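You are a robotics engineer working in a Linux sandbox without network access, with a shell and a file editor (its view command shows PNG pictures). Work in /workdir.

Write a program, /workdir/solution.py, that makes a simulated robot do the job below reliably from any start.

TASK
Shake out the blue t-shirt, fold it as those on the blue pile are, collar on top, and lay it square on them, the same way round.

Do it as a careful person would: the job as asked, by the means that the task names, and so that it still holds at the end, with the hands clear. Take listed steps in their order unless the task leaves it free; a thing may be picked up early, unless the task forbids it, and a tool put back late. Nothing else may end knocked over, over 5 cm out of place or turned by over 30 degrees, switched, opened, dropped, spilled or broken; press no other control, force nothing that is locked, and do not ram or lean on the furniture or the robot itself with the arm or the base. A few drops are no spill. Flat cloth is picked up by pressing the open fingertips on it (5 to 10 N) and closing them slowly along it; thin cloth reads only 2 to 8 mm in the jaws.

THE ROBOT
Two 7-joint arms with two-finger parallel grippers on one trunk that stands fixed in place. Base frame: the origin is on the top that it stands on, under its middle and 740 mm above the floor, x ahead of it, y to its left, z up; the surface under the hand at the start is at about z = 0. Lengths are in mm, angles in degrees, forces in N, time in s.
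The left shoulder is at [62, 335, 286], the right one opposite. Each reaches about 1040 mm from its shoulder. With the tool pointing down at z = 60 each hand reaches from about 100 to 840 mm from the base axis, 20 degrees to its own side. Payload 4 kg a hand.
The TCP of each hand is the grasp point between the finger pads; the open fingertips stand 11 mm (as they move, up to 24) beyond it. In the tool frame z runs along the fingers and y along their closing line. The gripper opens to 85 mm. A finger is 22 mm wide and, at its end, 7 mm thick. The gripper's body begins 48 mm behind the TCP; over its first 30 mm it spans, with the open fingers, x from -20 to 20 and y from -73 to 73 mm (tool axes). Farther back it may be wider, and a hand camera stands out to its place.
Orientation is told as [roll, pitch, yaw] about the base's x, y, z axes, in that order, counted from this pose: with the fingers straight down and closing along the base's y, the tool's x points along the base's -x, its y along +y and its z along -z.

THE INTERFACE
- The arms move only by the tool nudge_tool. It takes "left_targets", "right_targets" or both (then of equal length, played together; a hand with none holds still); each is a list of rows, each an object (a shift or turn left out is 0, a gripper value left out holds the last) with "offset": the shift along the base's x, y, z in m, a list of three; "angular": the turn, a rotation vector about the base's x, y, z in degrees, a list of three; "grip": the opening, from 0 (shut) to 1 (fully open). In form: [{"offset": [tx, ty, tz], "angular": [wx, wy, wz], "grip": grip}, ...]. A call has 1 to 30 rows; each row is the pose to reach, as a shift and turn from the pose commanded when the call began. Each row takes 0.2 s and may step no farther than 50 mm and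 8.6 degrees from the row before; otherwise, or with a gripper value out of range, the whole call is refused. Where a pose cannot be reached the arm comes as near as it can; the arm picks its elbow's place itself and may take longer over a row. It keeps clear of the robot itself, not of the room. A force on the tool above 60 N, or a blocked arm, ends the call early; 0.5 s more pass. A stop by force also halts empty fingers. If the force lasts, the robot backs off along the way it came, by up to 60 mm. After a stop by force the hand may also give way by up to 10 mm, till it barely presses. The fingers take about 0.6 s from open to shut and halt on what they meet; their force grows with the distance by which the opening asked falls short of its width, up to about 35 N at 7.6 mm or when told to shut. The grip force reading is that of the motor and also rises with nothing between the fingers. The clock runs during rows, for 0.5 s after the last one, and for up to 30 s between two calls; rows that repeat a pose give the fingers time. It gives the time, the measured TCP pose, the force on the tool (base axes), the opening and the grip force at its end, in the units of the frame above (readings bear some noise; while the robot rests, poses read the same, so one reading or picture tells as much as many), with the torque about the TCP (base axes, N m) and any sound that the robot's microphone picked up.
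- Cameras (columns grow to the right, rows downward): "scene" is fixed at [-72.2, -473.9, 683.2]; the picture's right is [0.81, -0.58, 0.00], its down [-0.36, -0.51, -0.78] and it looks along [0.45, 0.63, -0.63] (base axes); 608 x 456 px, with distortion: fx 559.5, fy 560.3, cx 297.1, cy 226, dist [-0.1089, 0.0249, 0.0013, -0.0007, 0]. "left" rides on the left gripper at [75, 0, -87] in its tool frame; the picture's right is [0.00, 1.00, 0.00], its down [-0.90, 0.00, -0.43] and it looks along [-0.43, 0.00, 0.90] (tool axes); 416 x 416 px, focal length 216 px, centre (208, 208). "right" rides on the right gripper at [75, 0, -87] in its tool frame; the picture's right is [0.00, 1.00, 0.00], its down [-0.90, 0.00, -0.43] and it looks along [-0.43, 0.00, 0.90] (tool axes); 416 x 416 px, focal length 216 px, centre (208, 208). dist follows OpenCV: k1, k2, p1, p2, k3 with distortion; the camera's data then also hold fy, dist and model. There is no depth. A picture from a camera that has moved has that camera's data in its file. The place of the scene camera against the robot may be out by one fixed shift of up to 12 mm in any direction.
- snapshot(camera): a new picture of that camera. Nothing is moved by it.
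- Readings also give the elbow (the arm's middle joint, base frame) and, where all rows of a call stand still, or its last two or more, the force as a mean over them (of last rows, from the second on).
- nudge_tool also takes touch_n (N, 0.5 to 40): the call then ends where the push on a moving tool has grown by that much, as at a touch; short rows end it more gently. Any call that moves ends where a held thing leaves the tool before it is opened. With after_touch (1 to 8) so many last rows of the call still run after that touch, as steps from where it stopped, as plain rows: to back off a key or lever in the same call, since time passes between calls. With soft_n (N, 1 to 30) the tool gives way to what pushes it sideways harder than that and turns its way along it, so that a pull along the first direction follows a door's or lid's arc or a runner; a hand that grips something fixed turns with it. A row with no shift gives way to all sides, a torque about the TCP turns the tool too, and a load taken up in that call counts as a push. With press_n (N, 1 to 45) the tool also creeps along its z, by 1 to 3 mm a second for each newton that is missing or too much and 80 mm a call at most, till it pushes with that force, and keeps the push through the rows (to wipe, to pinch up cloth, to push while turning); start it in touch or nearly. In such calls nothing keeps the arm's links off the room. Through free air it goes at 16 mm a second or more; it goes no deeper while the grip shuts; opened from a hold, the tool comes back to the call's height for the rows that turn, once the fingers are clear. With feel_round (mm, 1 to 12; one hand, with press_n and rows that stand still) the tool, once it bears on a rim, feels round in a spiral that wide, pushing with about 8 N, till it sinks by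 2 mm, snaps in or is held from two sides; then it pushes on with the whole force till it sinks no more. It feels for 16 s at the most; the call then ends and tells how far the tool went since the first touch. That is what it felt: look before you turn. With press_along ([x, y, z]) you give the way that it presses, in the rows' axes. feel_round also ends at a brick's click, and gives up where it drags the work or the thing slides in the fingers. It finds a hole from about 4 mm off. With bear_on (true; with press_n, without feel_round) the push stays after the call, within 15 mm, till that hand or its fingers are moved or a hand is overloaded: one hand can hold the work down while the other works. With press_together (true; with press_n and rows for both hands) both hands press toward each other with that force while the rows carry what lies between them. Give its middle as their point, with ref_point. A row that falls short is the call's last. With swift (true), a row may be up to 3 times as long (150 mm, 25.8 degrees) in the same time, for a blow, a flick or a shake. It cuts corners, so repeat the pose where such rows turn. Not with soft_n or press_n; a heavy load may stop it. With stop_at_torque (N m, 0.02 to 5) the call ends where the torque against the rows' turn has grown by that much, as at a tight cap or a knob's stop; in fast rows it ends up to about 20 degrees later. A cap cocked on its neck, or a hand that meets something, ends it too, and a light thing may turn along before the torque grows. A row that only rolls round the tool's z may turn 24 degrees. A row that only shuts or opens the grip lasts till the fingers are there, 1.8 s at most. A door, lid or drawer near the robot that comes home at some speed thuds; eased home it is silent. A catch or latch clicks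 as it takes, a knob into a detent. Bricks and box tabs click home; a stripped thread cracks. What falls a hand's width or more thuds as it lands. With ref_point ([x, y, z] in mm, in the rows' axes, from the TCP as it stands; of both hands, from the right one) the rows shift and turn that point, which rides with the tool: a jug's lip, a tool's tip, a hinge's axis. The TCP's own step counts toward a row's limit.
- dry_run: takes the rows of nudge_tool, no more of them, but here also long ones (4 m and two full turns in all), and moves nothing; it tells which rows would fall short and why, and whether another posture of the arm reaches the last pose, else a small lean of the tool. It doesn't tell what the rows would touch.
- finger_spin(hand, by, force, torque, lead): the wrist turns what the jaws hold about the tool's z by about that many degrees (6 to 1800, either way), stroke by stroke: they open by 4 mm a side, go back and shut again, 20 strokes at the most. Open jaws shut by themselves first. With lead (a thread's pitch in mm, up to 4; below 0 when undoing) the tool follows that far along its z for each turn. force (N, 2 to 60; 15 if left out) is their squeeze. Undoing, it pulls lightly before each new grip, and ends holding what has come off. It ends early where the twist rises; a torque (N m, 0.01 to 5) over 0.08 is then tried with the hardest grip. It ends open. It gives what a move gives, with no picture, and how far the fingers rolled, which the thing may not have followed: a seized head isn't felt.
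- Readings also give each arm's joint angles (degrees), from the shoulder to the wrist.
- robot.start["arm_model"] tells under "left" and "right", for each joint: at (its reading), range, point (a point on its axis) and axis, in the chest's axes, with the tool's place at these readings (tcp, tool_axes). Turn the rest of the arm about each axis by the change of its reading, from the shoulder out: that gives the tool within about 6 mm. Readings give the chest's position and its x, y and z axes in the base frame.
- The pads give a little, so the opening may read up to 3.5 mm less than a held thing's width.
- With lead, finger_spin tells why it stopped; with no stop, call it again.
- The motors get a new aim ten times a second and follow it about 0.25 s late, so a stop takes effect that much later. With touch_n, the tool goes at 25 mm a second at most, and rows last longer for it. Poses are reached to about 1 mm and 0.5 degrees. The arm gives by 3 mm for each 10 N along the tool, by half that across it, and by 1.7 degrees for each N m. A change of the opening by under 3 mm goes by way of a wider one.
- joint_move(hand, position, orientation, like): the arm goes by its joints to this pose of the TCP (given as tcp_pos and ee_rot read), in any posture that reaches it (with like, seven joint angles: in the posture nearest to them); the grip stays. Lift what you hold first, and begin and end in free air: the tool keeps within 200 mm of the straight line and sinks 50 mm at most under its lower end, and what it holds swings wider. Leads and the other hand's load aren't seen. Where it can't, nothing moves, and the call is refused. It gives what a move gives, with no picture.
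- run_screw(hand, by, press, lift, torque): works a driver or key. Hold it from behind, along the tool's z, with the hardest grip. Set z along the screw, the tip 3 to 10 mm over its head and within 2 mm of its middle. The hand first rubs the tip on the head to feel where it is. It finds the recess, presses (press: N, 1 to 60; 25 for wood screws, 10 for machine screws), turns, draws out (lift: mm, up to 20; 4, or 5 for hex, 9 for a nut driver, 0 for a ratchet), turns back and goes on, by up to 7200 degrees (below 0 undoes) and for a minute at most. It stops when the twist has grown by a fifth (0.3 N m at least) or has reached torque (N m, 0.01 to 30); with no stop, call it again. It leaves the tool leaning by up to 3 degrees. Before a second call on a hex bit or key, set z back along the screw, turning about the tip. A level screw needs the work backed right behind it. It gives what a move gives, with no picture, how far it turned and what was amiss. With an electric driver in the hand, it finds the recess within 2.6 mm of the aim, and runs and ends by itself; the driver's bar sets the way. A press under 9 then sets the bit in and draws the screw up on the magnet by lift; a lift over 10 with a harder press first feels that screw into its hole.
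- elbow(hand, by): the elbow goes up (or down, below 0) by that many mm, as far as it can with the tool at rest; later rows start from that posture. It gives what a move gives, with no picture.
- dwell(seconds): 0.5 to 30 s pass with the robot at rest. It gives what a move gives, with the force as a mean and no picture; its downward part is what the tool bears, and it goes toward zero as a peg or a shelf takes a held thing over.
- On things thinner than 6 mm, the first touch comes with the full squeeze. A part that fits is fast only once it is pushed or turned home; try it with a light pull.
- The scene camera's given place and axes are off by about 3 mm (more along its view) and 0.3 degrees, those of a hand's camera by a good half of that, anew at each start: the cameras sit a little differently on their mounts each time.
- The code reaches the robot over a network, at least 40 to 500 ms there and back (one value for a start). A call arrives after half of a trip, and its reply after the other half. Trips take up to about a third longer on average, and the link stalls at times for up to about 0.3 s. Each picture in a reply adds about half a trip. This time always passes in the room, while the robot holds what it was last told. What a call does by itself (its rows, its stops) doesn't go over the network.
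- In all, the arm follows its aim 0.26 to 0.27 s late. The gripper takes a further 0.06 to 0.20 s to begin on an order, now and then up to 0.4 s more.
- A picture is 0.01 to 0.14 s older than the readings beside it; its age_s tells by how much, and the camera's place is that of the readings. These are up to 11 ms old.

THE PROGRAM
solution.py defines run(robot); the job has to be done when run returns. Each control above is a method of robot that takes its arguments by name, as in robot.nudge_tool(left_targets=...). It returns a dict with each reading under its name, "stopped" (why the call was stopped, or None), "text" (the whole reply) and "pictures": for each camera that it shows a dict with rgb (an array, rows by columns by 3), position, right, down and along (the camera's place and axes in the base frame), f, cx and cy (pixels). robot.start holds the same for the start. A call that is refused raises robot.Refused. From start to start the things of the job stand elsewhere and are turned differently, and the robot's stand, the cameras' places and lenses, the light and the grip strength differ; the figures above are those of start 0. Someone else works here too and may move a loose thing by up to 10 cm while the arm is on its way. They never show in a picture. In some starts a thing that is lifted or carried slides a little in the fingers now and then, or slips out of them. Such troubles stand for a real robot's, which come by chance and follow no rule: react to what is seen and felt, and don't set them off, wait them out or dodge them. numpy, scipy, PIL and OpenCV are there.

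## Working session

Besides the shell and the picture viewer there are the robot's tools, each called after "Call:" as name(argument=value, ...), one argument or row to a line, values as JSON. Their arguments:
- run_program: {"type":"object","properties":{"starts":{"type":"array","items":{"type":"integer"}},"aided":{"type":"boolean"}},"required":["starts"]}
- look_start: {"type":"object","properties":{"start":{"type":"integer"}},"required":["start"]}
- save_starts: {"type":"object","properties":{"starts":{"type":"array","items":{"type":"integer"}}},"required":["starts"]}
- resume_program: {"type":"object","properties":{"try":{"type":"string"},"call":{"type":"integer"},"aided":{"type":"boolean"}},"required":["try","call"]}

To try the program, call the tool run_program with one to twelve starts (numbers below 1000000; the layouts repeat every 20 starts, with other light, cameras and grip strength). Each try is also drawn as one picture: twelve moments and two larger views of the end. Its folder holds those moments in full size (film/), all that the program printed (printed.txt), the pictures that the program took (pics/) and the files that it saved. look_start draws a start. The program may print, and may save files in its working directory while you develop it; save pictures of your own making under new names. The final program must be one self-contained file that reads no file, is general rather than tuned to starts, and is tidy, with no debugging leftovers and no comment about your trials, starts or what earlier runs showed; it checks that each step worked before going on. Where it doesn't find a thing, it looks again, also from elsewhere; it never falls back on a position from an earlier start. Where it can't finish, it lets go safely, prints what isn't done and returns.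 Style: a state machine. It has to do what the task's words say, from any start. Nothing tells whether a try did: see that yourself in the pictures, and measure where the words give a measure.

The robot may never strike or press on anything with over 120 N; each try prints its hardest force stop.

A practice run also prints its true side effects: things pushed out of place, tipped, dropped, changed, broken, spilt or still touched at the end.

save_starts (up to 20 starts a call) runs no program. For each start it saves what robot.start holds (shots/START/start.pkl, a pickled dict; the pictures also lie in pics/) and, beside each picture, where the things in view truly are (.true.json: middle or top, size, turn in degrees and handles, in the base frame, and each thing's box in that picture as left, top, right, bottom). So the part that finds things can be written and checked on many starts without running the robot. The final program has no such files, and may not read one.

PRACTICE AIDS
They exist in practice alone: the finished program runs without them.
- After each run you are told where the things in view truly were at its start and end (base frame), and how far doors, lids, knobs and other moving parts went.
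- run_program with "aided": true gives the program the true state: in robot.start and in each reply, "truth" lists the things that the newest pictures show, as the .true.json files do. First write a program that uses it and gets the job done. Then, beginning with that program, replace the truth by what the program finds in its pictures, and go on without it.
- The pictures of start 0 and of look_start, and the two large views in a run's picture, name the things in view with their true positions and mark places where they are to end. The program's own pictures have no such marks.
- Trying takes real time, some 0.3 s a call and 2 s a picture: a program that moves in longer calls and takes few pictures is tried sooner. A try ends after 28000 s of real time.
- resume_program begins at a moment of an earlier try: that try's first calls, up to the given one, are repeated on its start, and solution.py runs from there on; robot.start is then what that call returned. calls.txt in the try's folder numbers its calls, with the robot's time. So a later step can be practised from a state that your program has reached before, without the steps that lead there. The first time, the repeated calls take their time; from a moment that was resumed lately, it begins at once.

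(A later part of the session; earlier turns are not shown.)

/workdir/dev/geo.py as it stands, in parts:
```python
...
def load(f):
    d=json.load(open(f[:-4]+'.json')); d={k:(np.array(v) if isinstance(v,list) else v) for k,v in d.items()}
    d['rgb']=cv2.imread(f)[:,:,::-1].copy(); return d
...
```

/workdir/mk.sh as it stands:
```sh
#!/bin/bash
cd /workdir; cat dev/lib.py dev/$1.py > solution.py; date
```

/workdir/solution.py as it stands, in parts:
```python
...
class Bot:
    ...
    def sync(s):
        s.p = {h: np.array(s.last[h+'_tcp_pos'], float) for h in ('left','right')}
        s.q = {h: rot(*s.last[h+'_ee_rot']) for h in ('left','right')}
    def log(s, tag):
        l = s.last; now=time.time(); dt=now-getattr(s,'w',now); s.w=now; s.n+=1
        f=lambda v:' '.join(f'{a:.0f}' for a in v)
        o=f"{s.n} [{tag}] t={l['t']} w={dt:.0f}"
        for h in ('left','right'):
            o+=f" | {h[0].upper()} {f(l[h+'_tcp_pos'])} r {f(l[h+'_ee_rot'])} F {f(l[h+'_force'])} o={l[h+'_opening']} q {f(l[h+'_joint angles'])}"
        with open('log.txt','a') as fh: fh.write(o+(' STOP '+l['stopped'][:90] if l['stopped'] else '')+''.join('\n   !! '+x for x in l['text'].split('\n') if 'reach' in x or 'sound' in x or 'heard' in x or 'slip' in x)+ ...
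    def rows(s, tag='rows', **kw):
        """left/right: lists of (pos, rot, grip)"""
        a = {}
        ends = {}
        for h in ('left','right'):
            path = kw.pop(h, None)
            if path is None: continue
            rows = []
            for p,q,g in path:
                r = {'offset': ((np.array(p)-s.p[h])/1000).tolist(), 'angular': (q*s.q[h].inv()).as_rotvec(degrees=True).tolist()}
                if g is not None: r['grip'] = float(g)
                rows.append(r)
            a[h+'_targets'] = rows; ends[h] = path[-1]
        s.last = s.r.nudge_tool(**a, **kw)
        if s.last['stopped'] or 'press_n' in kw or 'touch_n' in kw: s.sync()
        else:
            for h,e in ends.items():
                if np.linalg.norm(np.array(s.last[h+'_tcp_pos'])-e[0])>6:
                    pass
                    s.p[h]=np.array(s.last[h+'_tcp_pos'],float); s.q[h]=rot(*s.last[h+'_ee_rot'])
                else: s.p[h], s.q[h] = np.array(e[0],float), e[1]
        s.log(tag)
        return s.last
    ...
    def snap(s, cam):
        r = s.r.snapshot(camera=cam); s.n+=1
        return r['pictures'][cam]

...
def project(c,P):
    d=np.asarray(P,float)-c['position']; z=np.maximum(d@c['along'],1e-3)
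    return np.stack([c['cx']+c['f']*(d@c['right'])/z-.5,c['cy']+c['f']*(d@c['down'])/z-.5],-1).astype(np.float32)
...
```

View /workdir/pics/s17.jpg

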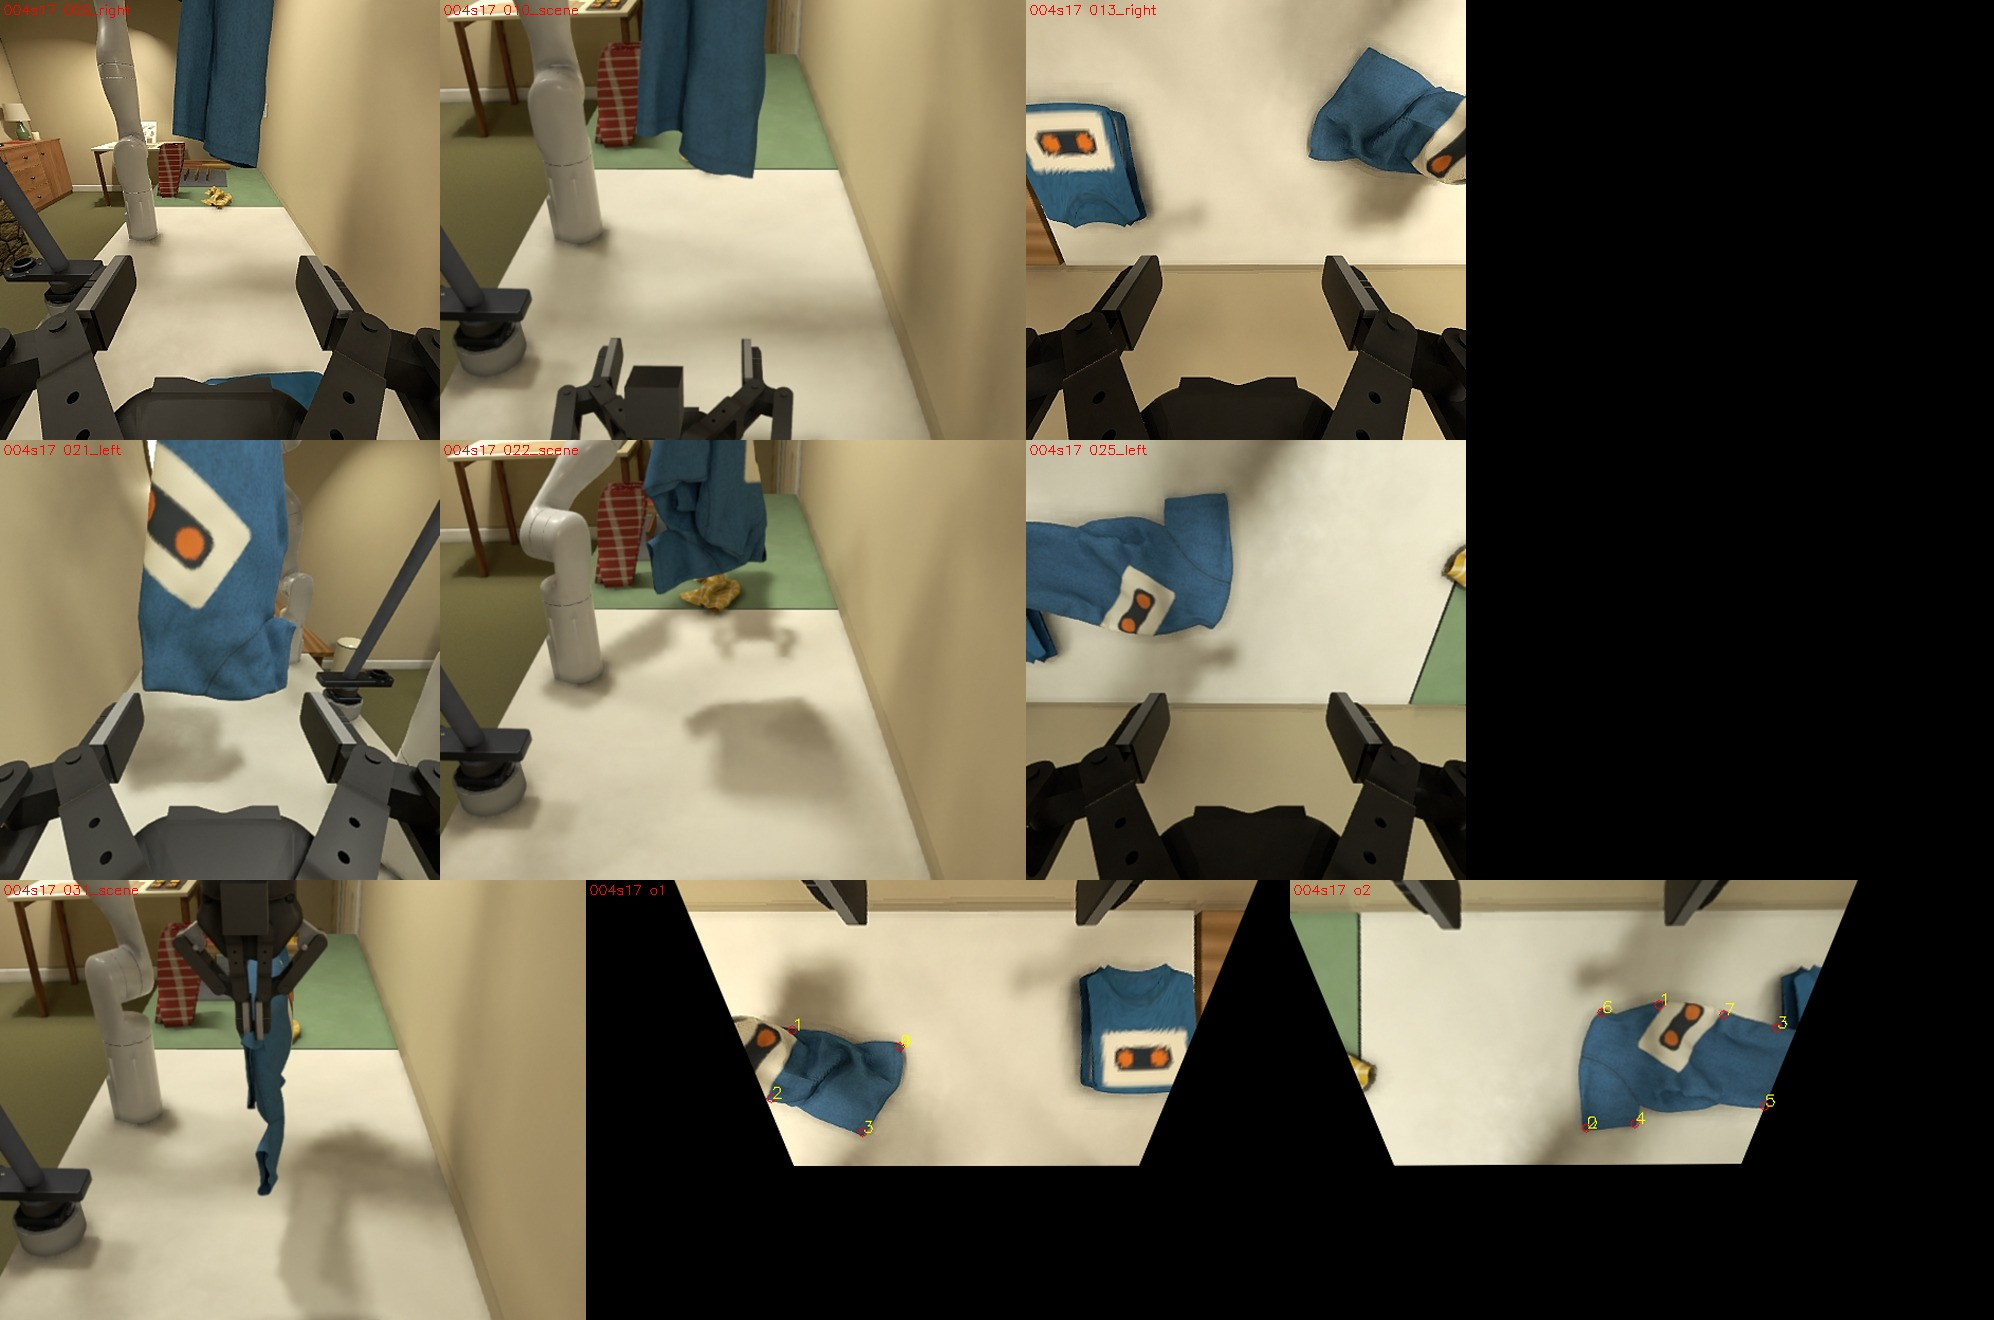

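View /workdir/pics/s5.jpg

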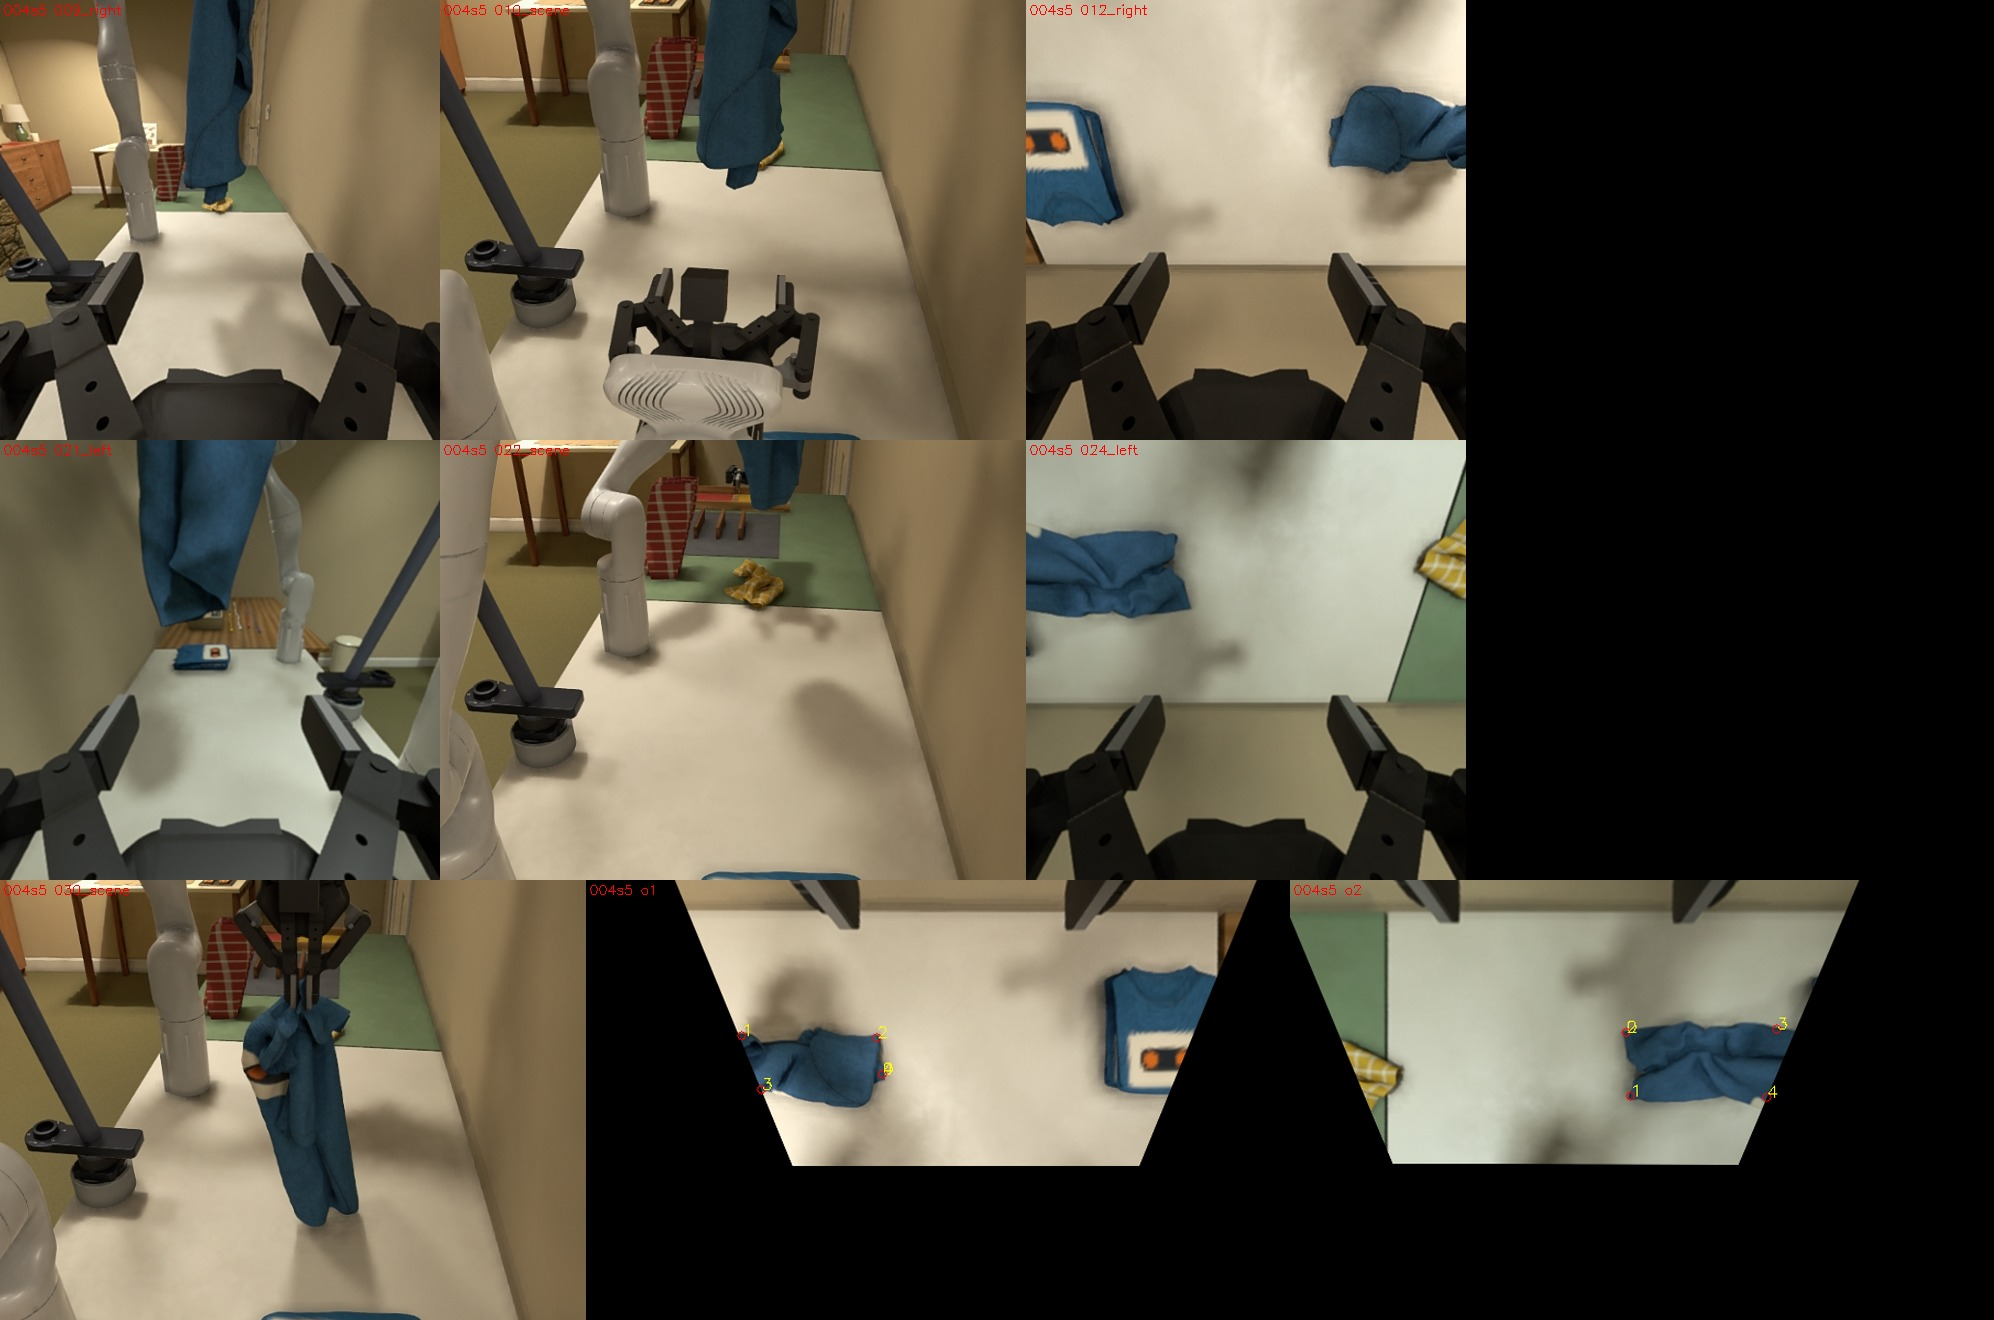

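```bash
cd /workdir; cat > dev/lib.py <<'E'
import time, os, pickle
import numpy as np, cv2
from scipy.spatial.transform import Rotation as Rot
cv2.setNumThreads(1)
HANDS = ('left', 'right')
SIDE = {'left': 1, 'right': -1}
HOME = np.diag([-1.0, 1.0, -1.0])
def note(*a):
    with open('log.txt','a') as fh: print(*a,file=fh)
def other(h): return 'right' if h=='left' else 'left'
def unit(v):
    v=np.asarray(v,float); return v/(np.linalg.norm(v)+1e-9)
def perp(v): return np.array([-v[1],v[0]])
def rot(roll=0, pitch=0, yaw=0):
    return Rot.from_euler('xyz', [roll, pitch, yaw], degrees=True)
def lean(h,tilt,yaw=90):
    return rot(-SIDE[h]*tilt)*rot(0,0,SIDE[h]*yaw)
HAND_BALLS=np.array([[0,22,0,16],[0,-22,0,16],[0,36,-45,28],[0,-36,-45,28],[0,28,-85,36],[0,-28,-85,36],[0,0,-130,44],[82,0,-95,26],[-48,0,-135,24],[52,22,-185,26],[52,-22,-185,26],[0,0,-180,46],[0,0,-240,48],[0,0,-310,58]],float)
POLE=np.array([[0,0,z,22] for z in range(120,900,40)]+[[x,0,85,32] for x in (-40,0,46)]+[[0,0,30,46]],float)
def arm_balls(h,p,q):
    """spheres that cover the arm with its elbow up, and how far it is inside its reach"""
    R=q.as_matrix()@HOME; hand=np.c_[p+HAND_BALLS[:,:3]@R.T,HAND_BALLS[:,3]]
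    s=np.array([60,SIDE[h]*332,286.]); w=hand[-1,:3]; d=np.linalg.norm(w-s); a=(w-s)/d
    k=np.clip((421**2-314**2+d*d)/(2*d),-421,421)
    e=s+a*k+unit([-a[0]*a[2],-a[1]*a[2],1-a[2]**2])*np.sqrt(421**2-k*k)
    bend=np.degrees(np.arccos(np.clip(unit(w-e)@R[:,2],-1,1)))
    arm=[[*(w+(e-w)*t),52] for t in (.25,.5,.75)]+[[*e,64]]+[[*(e+(s-e)*t),58] for t in (.2,.4,.6,.8,1)]+[[s[0],s[1],z,50] for z in (200,120,40)]
    return hand,np.array(arm),min(d-258,712-d,(112-bend)*3)
def gap(a,b): return (np.linalg.norm(a[:,None,:3]-b[None,:,:3],axis=2)-a[:,None,3]-b[None,:,3]).min()
def room(h,p,q,wall):
    hand,arm,reach=arm_balls(h,p,q); both=np.vstack([hand,arm])
    return min(reach+10,wall-(both[:,0]+both[:,3]).max(),gap(both,POLE),gap(hand,arm[-5:]),(hand[2:,2]-hand[2:,3]).min()),both
class Bot:
    def __init__(s, robot):
        s.r = robot; s.last = robot.start; s.n = 0; s.wall=525
        s.sync()
    def sync(s):
        s.p = {h: np.array(s.last[h+'_tcp_pos'], float) for h in HANDS}
        s.q = {h: rot(*s.last[h+'_ee_rot']) for h in HANDS}
    def log(s, tag):
        l = s.last; now=time.time(); dt=now-getattr(s,'w',now); s.w=now; s.n+=1
        f=lambda v:' '.join(f'{a:.0f}' for a in v)
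        o=f"{s.n} [{tag}] t={l['t']} w={dt:.0f}"
        for h in HANDS:
            o+=f" | {h[0].upper()} {f(l[h+'_tcp_pos'])} r {f(l[h+'_ee_rot'])} F {f(l[h+'_force'])} o={l[h+'_opening']} q {f(l[h+'_joint angles'])}"
        extra=[x for x in l['text'].split('\n') if not x.startswith(('t:','left_','right_','chest','stopped')) and 'joints allow' not in x]
        note(o+(' STOP '+l['stopped'][:90] if l['stopped'] else '')+''.join('\n   !! '+x for x in extra))
    def rows(s, tag='rows', **kw):
        a = {}; ends = {}
        for h in HANDS:
            path = kw.pop(h, None)
            if path is None: continue
            rows = []
            for p,q,g in path:
                r = {'offset': ((np.array(p)-s.p[h])/1000).tolist(), 'angular': (q*s.q[h].inv()).as_rotvec(degrees=True).tolist()}
                if g is not None: r['grip'] = float(g)
                rows.append(r)
            a[h+'_targets'] = rows; ends[h] = path[-1]
        s.last = s.r.nudge_tool(**a, **kw)
        for h in ends:
            s.p[h]=np.array(s.last[h+'_tcp_pos'],float); s.q[h]=rot(*s.last[h+'_ee_rot'])
            if not s.last['stopped'] and 'press_n' not in kw and np.linalg.norm(s.p[h]-ends[h][0])<6 and np.linalg.norm(s.last[h+'_force'])>3:
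                s.p[h]=np.array(ends[h][0],float)
        s.log(tag)
        return s.last
    def plan(s,W,step=45):
        W = {h: (w if isinstance(w, list) else [w]) for h,w in W.items()}
        cur = {h: (s.p[h], s.q[h]) for h in W}
        out = {h: [] for h in W}
        for i in range(max(len(w) for w in W.values())):
            nxt = {}
            for h in W:
                w = (tuple(W[h][i]) if i<len(W[h]) else (None,))+(None,None)
                nxt[h] = (cur[h][0] if w[0] is None else np.array(w[0],float), cur[h][1] if w[1] is None else w[1], w[2])
            n = max(1, int(np.ceil(max(max(np.linalg.norm(nxt[h][0]-cur[h][0])/step, np.degrees((nxt[h][1]*cur[h][1].inv()).magnitude())/8.3) for h in W))))
            for h in W:
                d = (nxt[h][1]*cur[h][1].inv()).as_rotvec()
                for k in range(1,n+1):
                    out[h].append((cur[h][0]+(nxt[h][0]-cur[h][0])*k/n, Rot.from_rotvec(d*k/n)*cur[h][1], nxt[h][2]))
                cur[h] = nxt[h][:2]
        return out
    def go(s, tag='go', step=45, **kw):
        out=s.plan({h: kw.pop(h) for h in HANDS if h in kw},step)
        N = len(next(iter(out.values())))
        for i in range(0,N,30):
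            r = s.rows(tag, **{h: o[i:i+30] for h,o in out.items()}, **kw)
            if r['stopped']: break
        return r
    def snap(s, cam):
        r = s.r.snapshot(camera=cam); s.n+=1
        return r['pictures'][cam]
    def holds(s,h): return 1.2<s.last[h+'_opening']<40
RES=2.0; X0,Y0=680,720; NX,NY=400,640
GX,GY=np.meshgrid(X0-RES*np.arange(NX),Y0-RES*np.arange(NY),indexing='ij')
def project(c,P):
    d=np.asarray(P,float)-c['position']; z=np.maximum(d@c['along'],1e-3)
    return np.stack([c['cx']+c['f']*(d@c['right'])/z-.5,c['cy']+c['f']*(d@c['down'])/z-.5],-1).astype(np.float32)
def blue(rgb):
    f=cv2.GaussianBlur(rgb.astype(np.float32),(0,0),.7); r,g,b=f[...,0],f[...,1],f[...,2]
    return (b-r)/(b+r+12)
FREE=np.zeros((416,416),np.uint8); cv2.fillPoly(FREE,[np.array([[1,1],[414,1],[414,280],[345,255],[320,228],[272,228],[272,335],[143,335],[143,228],[95,228],[70,255],[1,280]])],1)
def mosaic(cams,z=6):
    best=np.full(GX.shape,np.inf); out=np.zeros(GX.shape+(3,),np.uint8)
    for c in cams:
        uv=project(c,np.stack([GX,GY,np.full(GX.shape,z)],-1))
        im=cv2.remap(c['rgb'],uv[...,0],uv[...,1],cv2.INTER_LINEAR)
        ok=cv2.remap(FREE,uv[...,0],uv[...,1],cv2.INTER_NEAREST)>0
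        d=np.where(ok,np.hypot(GX-c['position'][0],GY-c['position'][1]),np.inf)
        out[d<best]=im[d<best]; best=np.minimum(best,d)
    return out,np.isfinite(best)
def toxy(rc): rc=np.asarray(rc,float); return np.stack([X0-RES*rc[...,1],Y0-RES*rc[...,0]],-1)
def topx(p): return int(round((Y0-p[1])/RES)),int(round((X0-p[0])/RES))
def shirt_mask(im,ok,ymin=-165):
    m=((blue(im)>.2)&ok&(GY>ymin)).astype(np.uint8)
    m=cv2.morphologyEx(m,cv2.MORPH_OPEN,np.ones((3,3)))
    j=cv2.morphologyEx(m,cv2.MORPH_CLOSE,np.ones((3,3)))
    cs,_=cv2.findContours(j,cv2.RETR_EXTERNAL,cv2.CHAIN_APPROX_NONE)
    c=max(cs,key=cv2.contourArea); m[:]=0; cv2.drawContours(m,[c],0,1,-1)
    return m,toxy(c[:,0])
def corners(pts,m,span=12,most=125):
    a=np.roll(pts,span,0)-pts; b=np.roll(pts,-span,0)-pts
    a/=np.linalg.norm(a,axis=1,keepdims=True)+1e-9; b/=np.linalg.norm(b,axis=1,keepdims=True)+1e-9
    ang=np.degrees(np.arccos(np.clip((a*b).sum(1),-1,1))); out=[]
    hull=cv2.convexHull(pts.astype(np.float32))
    for i in np.argsort(ang):
        if ang[i]>most: break
        d=unit(a[i]+b[i])
        if m[topx(pts[i]+8*d)[::-1]] and cv2.pointPolygonTest(hull,tuple(pts[i]),True)<10 and all(np.linalg.norm(pts[i]-o[0])>25 for o in out): out.append((pts[i],d,ang[i]))
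    return out
def stances(h,xy,closing,wall,play=45,z=28):
    """hand orientations for a pinch at xy, best first"""
    base=np.degrees(np.arctan2(closing[1],closing[0]))-90; out=[]
    for dy in np.arange(-play,play+1,15):
        for flip in (-360,-180,0,180):
            yaw=base+dy+flip
            if not -45<=SIDE[h]*yaw<=150: continue
            for tilt in (0,10,-10,20,-20,30,40):
                q=rot(0,tilt,yaw); p=np.array([*xy,z]); r,balls=room(h,p,q,wall)
                if r>5: out.append((abs(dy)/30+abs(tilt)/15+abs(SIDE[h]*yaw-45)/150+max(0,25-r)/10,q,balls))
    return sorted(out,key=lambda o:o[0])
def choose(spots,wall,play=45):
    """spots: hand -> (xy, closing); gives cost and hand -> orientation"""
    S={h:stances(h,*spots[h],wall,play) for h in spots}
    if not all(S.values()): return np.inf,None
    if len(S)==1:
        (h,s),=S.items(); return s[0][0],{h:s[0][1]}
    best=(np.inf,None)
    for a in S['left'][:30]:
        for b in S['right'][:30]:
            if a[0]+b[0]>=best[0]: break
            g=gap(a[2],b[2]); c=a[0]+b[0]+max(0,50-g)/15
            if g>12 and c<best[0]: best=(c,{'left':a[1],'right':b[1]})
    return best
PARK={h:([300,SIDE[h]*470,380],lean(h,0,45),1) for h in HANDS}
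def pinch(b,xy,Q,width=.6,z=0,press=6):
    W={h:[([*xy[h],z+130],Q[h],width),([*xy[h],z+32],Q[h],width)] if h in Q else [PARK[h]] for h in HANDS}
    if b.go('over',**W)['stopped']: return False
    b.rows('pinch',**{h:[(b.p[h],b.q[h],g) for g in np.r_[width,width,np.linspace(width,0,6)]] for h in Q},press_n=press,press_along=[0,0,-1])
    return all(b.holds(h) for h in Q)
def shake(b,hands,amp,n=3):
    P={}
    for h in hands:
        p,q=b.p[h],b.q[h]; a=np.array(amp,float)
        P[h]=[(p+a*k,q,None) for k in [1,0]*n+[0]]
    return b.rows('shake',**P,swift=True)
def save(name,im,marks=()):
    im=im[:,:,::-1].copy()
    for i,p in enumerate(marks): cv2.circle(im,topx(p),4,(0,0,255),1); cv2.putText(im,str(i),topx(p),0,.5,(0,255,255),1)
    cv2.imwrite(name+'.png',im)
def look(b):
    W={}
    for h,y in (('left',250),('right',-120)):
        p=b.p[h]; W[h]=[(None,None,1),(None,None,1),([p[0],p[1],max(p[2],150)],None,1),([290,y,450],lean(h,0),1)]
    b.go('look',**W)
    cams=[b.snap(h) for h in HANDS]
    b.k=getattr(b,'k',-1)+1
    pickle.dump((cams,getattr(b,'line',None)),open(f'look{b.k}.pkl','wb'))
    return mosaic(cams)
E
cat > dev/e3.py <<'E'
def one(b,c):
    p,d,_=c; xy=p+20*d
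    cost,Q=choose({'left':(xy,perp(d))},b.wall); h='left'
    c2,Q2=choose({'right':(xy,perp(d))},b.wall)
    if c2+1<cost: Q=Q2; h='right'
    if Q is None: note('no stance'); return
    if not pinch(b,{h:xy},Q): note('missed'); return
    y0,y1=(b.y0+40,b.y0+540) if h=='left' else (b.y0+480,b.y0+30)
    b.go('lift',**{h:[([max(b.p[h][0],180),b.p[h][1],220],None),([320,y0,570],lean(h,45,45))]})
    shake(b,[h],[0,0,-90],2)
    b.go('drag',**{h:[([320,y0,500],lean(h,35,45)),([320,y1,45],lean(h,0,45))]})
    b.line=None
def two(b,c1,c2):
    best=(np.inf,)
    for a,c in ((c1,c2),(c2,c1)):
        S={'left':(a[0]+20*a[1],perp(a[1])),'right':(c[0]+20*c[1],perp(c[1]))}
        if S['left'][0][1]<S['right'][0][1]-60: continue
        cost,Q=choose(S,b.wall)
        if cost<best[0]: best=(cost,Q,S)
    if len(best)==1: note('no stance'); return
    _,Q,S=best
    if not pinch(b,{h:S[h][0] for h in S},Q): note('missed'); return
    d=np.linalg.norm(b.p['left']-b.p['right']); yc=b.y0+265
    b.go('lift',**{h:[([*b.p[h][:2],160],None),([280,yc+SIDE[h]*d/2,450],lean(h,20,70))] for h in HANDS})
    b.go('stretch',**{h:([280,yc+SIDE[h]*270,450],None) for h in HANDS},touch_n=2.5,step=15)
    d=np.linalg.norm(b.p['left']-b.p['right'])-15; note('taut',d+15)
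    b.go('ease',**{h:([280,yc+SIDE[h]*d/2,450],None) for h in HANDS})
    shake(b,HANDS,[0,0,-80],2)
    b.snap('scene')
    b.go('lay',**{h:[([170,yc+SIDE[h]*d/2,400],lean(h,10,70)),([b.wall-130,yc+SIDE[h]*d/2,110],lean(h,0,45)),([b.wall-90,yc+SIDE[h]*d/2,40],lean(h,0,45))] for h in HANDS})
    b.line=[b.p[h][:2].copy() for h in HANDS]
def far_pair(C):
    return max(((a,c) for a in C for c in C),key=lambda p:np.linalg.norm(p[0][0]-p[1][0])-.3*(p[0][2]+p[1][2]))
def run(robot):
    b = Bot(robot); k=int(os.getcwd().split('start')[-1])
    import json
    pile=[t['centre'] for c in ('scene','right') for t in json.load(open(f'/workdir/shots/{k%20}/pics/000_{c}.true.json'))['things'] if t['name'].startswith('folded') and t['centre'][2]>20][0]
    b.wall=pile[0]+215; b.y0=pile[1]+110
    def see():
        im,ok=look(b); m,pts=shirt_mask(im,ok,b.y0); C=corners(pts,m); save(f'o{b.k}',im,[c[0] for c in C]); return C,pts
    C,pts=see(); c0=pts.mean(0)
    ang={0:-110,1:160,2:-170,3:25,4:25,5:25,6:-30,7:25,8:120,9:-30,12:25,13:-110}[k]
    want=np.array([np.cos(np.radians(ang)),np.sin(np.radians(ang))])
    one(b,max(C,key=lambda c:unit(c[0]-c0)@want))
    C,pts=see()
    if k in (3,4,5):
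        C.sort(key=lambda c:c[0][1]); two(b,C[0],[c for c in C if np.linalg.norm(c[0]-C[0][0])>100][0])
    else: two(b,*far_pair(C))
    C,pts=see()
    one(b,min(C,key=lambda c:c[0][0]+c[2]*.5))
    C,pts=see()
    two(b,*far_pair(C))
    see()
E
./mk.sh e3; python3 - <<'E'
import sys,time; sys.path.insert(0,'/workdir')
from solution import *
t=time.time()
for xy in ([44,134],[150,160],[130,200],[300,300],[470,100]):
  for h in HANDS:
    c,Q=choose({h:(np.array(xy),[1,0])},525); print(xy,h,c,Q and Q[h].as_euler('xyz',degrees=True).round())
print(choose({'left':([330,370],[1,0]),'right':([330,-70],[1,0])},525),time.time()-t)
print(room('left',np.array([290,250,450]),lean('left',0),525)[0],room('left',np.array([320,-215,570]),lean('left',45,45),625)[0],room('right',np.array([320,325,570]),lean('right',45,45),625)[0])
E
```

```text
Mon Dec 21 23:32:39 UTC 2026
[44, 134] left 3.433333333333333 [  0.  20. -45.]
[44, 134] right 2.833333333333333 [  0.  20. -45.]
[150, 160] left 1.6333333333333333 [  0. -20.  90.]
[150, 160] right 0.3 [  0.   0. -90.]
[130, 200] left 3.929865846423515 [  0. -20. 105.]
[130, 200] right 0.9666666666666666 [  0.  10. -90.]
[300, 300] left 1.6333333333333333 [  0. -20.  90.]
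[300, 300] right 0.3 [  0.   0. -90.]
[470, 100] left 3.9597059610778538 [  0. -10.  45.]
[470, 100] right 3.9597059610778538 [  0. -10. -45.]
(np.float64(0.6), {'left': Rotation.from_matrix(array([[ 2.22044605e-16, -1.00000000e+00,  0.00000000e+00],
                            [ 1.00000000e+00,  2.22044605e-16,  0.00000000e+00],
                            [ 0.00000000e+00,  0.00000000e+00,  1.00000000e+00]])), 'right': Rotation.from_matrix(array([[ 2.22044605e-16,  1.00000000e+00,  0.00000000e+00],
                            [-1.00000000e+00,  2.22044605e-16, -0.00000000e+00],
                            [-0.00000000e+00,  0.00000000e+00,  1.00000000e+00]]))}) 0.408275842666626
44.089830604629384 67.5810453083426 6.123274730349294
```

Call:
run_program(
  starts=[0,1,2,3,4,5,6,7,8,9,12,13],
  aided=true,
)

```text
start 0: the program ran to its end; ended at 129 s after 41 calls; force stops 0; side effects: none; picture: runs/005_start0/film.png
truly, at the start (base frame, mm): blue t-shirt middle [160.0, 23.0, 22.0]; folded blue t-shirt middle [355.0, -315.0, 31.0], turned -89.0 degrees; folded blue t-shirt middle [365.0, -311.0, 10.0], turned -91.0 degrees
truly, at the end (base frame, mm): blue t-shirt middle [464.0, 57.0, 11.0]

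start 1: the program ran to its end; ended at 113 s after 41 calls; force stops 0; side effects: none; picture: runs/005_start1/film.png
truly, at the start (base frame, mm): blue t-shirt middle [180.0, 74.0, 22.0]; folded blue t-shirt middle [405.0, -265.0, 31.0], turned -89.0 degrees; folded blue t-shirt middle [415.0, -260.0, 10.0], turned -91.0 degrees
truly, at the end (base frame, mm): blue t-shirt middle [462.0, 110.0, 11.0]

start 2: the program ran to its end; ended at 115 s after 41 calls; force stops 0; side effects: none; picture: runs/005_start2/film.png
truly, at the start (base frame, mm): blue t-shirt middle [153.0, 86.0, 22.0]; folded blue t-shirt middle [405.0, -265.0, 31.0], turned -89.0 degrees; folded blue t-shirt middle [415.0, -261.0, 10.0], turned -91.0 degrees
truly, at the end (base frame, mm): blue t-shirt middle [490.0, 140.0, 11.0]

start 3: the program ran to its end; ended at 112 s after 41 calls; force stops 0; side effects: none; picture: runs/005_start3/film.png
truly, at the start (base frame, mm): blue t-shirt middle [165.0, -37.0, 22.0]; folded blue t-shirt middle [405.0, -365.0, 31.0], turned -89.0 degrees; folded blue t-shirt middle [415.0, -360.0, 10.0], turned -91.0 degrees
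truly, at the end (base frame, mm): blue t-shirt middle [471.0, 37.0, 8.0]

start 4: the program ran to its end; ended at 66 s after 35 calls; force stops 0; side effects: none; picture: runs/005_start4/film.png
truly, at the start (base frame, mm): blue t-shirt middle [204.0, 63.0, 22.0]; folded blue t-shirt middle [405.0, -365.0, 31.0], turned -89.0 degrees; folded blue t-shirt middle [415.0, -360.0, 10.0], turned -91.0 degrees
truly, at the end (base frame, mm): blue t-shirt middle [252.0, -55.0, 19.0]; folded blue t-shirt middle [406.0, -362.0, 31.0], turned -88.0 degrees; folded blue t-shirt middle [417.0, -353.0, 10.0], turned -90.0 degrees

start 5: the program ran to its end; ended at 118 s after 41 calls; force stops 0; side effects: none; picture: runs/005_start5/film.png
truly, at the start (base frame, mm): blue t-shirt middle [216.0, 73.0, 22.0]; folded blue t-shirt middle [405.0, -315.0, 31.0], turned -89.0 degrees; folded blue t-shirt middle [415.0, -310.0, 10.0], turned -91.0 degrees
truly, at the end (base frame, mm): blue t-shirt middle [479.0, 82.0, 9.0]

start 6: the program ran to its end; ended at 125 s after 41 calls; force stops 0; side effects: none; picture: runs/005_start6/film.png
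truly, at the start (base frame, mm): blue t-shirt middle [211.0, 89.0, 22.0]; folded blue t-shirt middle [405.0, -265.0, 31.0], turned -89.0 degrees; folded blue t-shirt middle [415.0, -260.0, 10.0], turned -91.0 degrees
truly, at the end (base frame, mm): blue t-shirt middle [480.0, 151.0, 10.0]

start 7: the program ran to its end; ended at 110 s after 41 calls; force stops 0; side effects: none; picture: runs/005_start7/film.png
truly, at the start (base frame, mm): blue t-shirt middle [125.0, 134.0, 22.0]; folded blue t-shirt middle [305.0, -265.0, 31.0], turned -89.0 degrees; folded blue t-shirt middle [315.0, -261.0, 10.0], turned -91.0 degrees
truly, at the end (base frame, mm): blue t-shirt middle [400.0, 87.0, 16.0]; folded blue t-shirt middle [305.0, -265.0, 31.0], turned -89.0 degrees

start 8: the program ran to its end; ended at 101 s after 41 calls; force stops 0; side effects: none; picture: runs/005_start8/film.png
truly, at the start (base frame, mm): blue t-shirt middle [178.0, 71.0, 22.0]; folded blue t-shirt middle [405.0, -315.0, 31.0], turned -89.0 degrees; folded blue t-shirt middle [415.0, -310.0, 10.0], turned -91.0 degrees
truly, at the end (base frame, mm): blue t-shirt middle [495.0, 129.0, 16.0]

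start 9: the program ran to its end; ended at 27 s after 21 calls; force stops 0; side effects: none; picture: runs/005_start9/film.png
truly, at the start (base frame, mm): blue t-shirt middle [44.0, 134.0, 22.0]; folded blue t-shirt middle [305.0, -265.0, 31.0], turned -89.0 degrees; folded blue t-shirt middle [315.0, -261.0, 10.0], turned -91.0 degrees; yellow napkin middle [221.0, 698.0, 14.0]
truly, at the end (base frame, mm): blue t-shirt middle [44.0, 134.0, 22.0]; folded blue t-shirt middle [305.0, -265.0, 31.0], turned -89.0 degrees; folded blue t-shirt middle [315.0, -261.0, 10.0], turned -91.0 degrees

start 12: the program ran to its end; ended at 125 s after 41 calls; force stops 0; side effects: none; picture: runs/005_start12/film.png
truly, at the start (base frame, mm): blue t-shirt middle [189.0, 73.0, 22.0]; folded blue t-shirt middle [405.0, -265.0, 31.0], turned -89.0 degrees; folded blue t-shirt middle [415.0, -260.0, 10.0], turned -91.0 degrees
truly, at the end (base frame, mm): blue t-shirt middle [480.0, 155.0, 7.0]

start 13: the program ran to its end; ended at 119 s after 41 calls; force stops 0; side effects: none; picture: runs/005_start13/film.png
truly, at the start (base frame, mm): blue t-shirt middle [106.0, 146.0, 22.0]; folded blue t-shirt middle [305.0, -265.0, 31.0], turned -89.0 degrees; folded blue t-shirt middle [315.0, -261.0, 10.0], turned -91.0 degrees
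truly, at the end (base frame, mm): blue t-shirt middle [388.0, 86.0, 10.0]; folded blue t-shirt middle [305.0, -265.0, 31.0], turned -89.0 degrees
```

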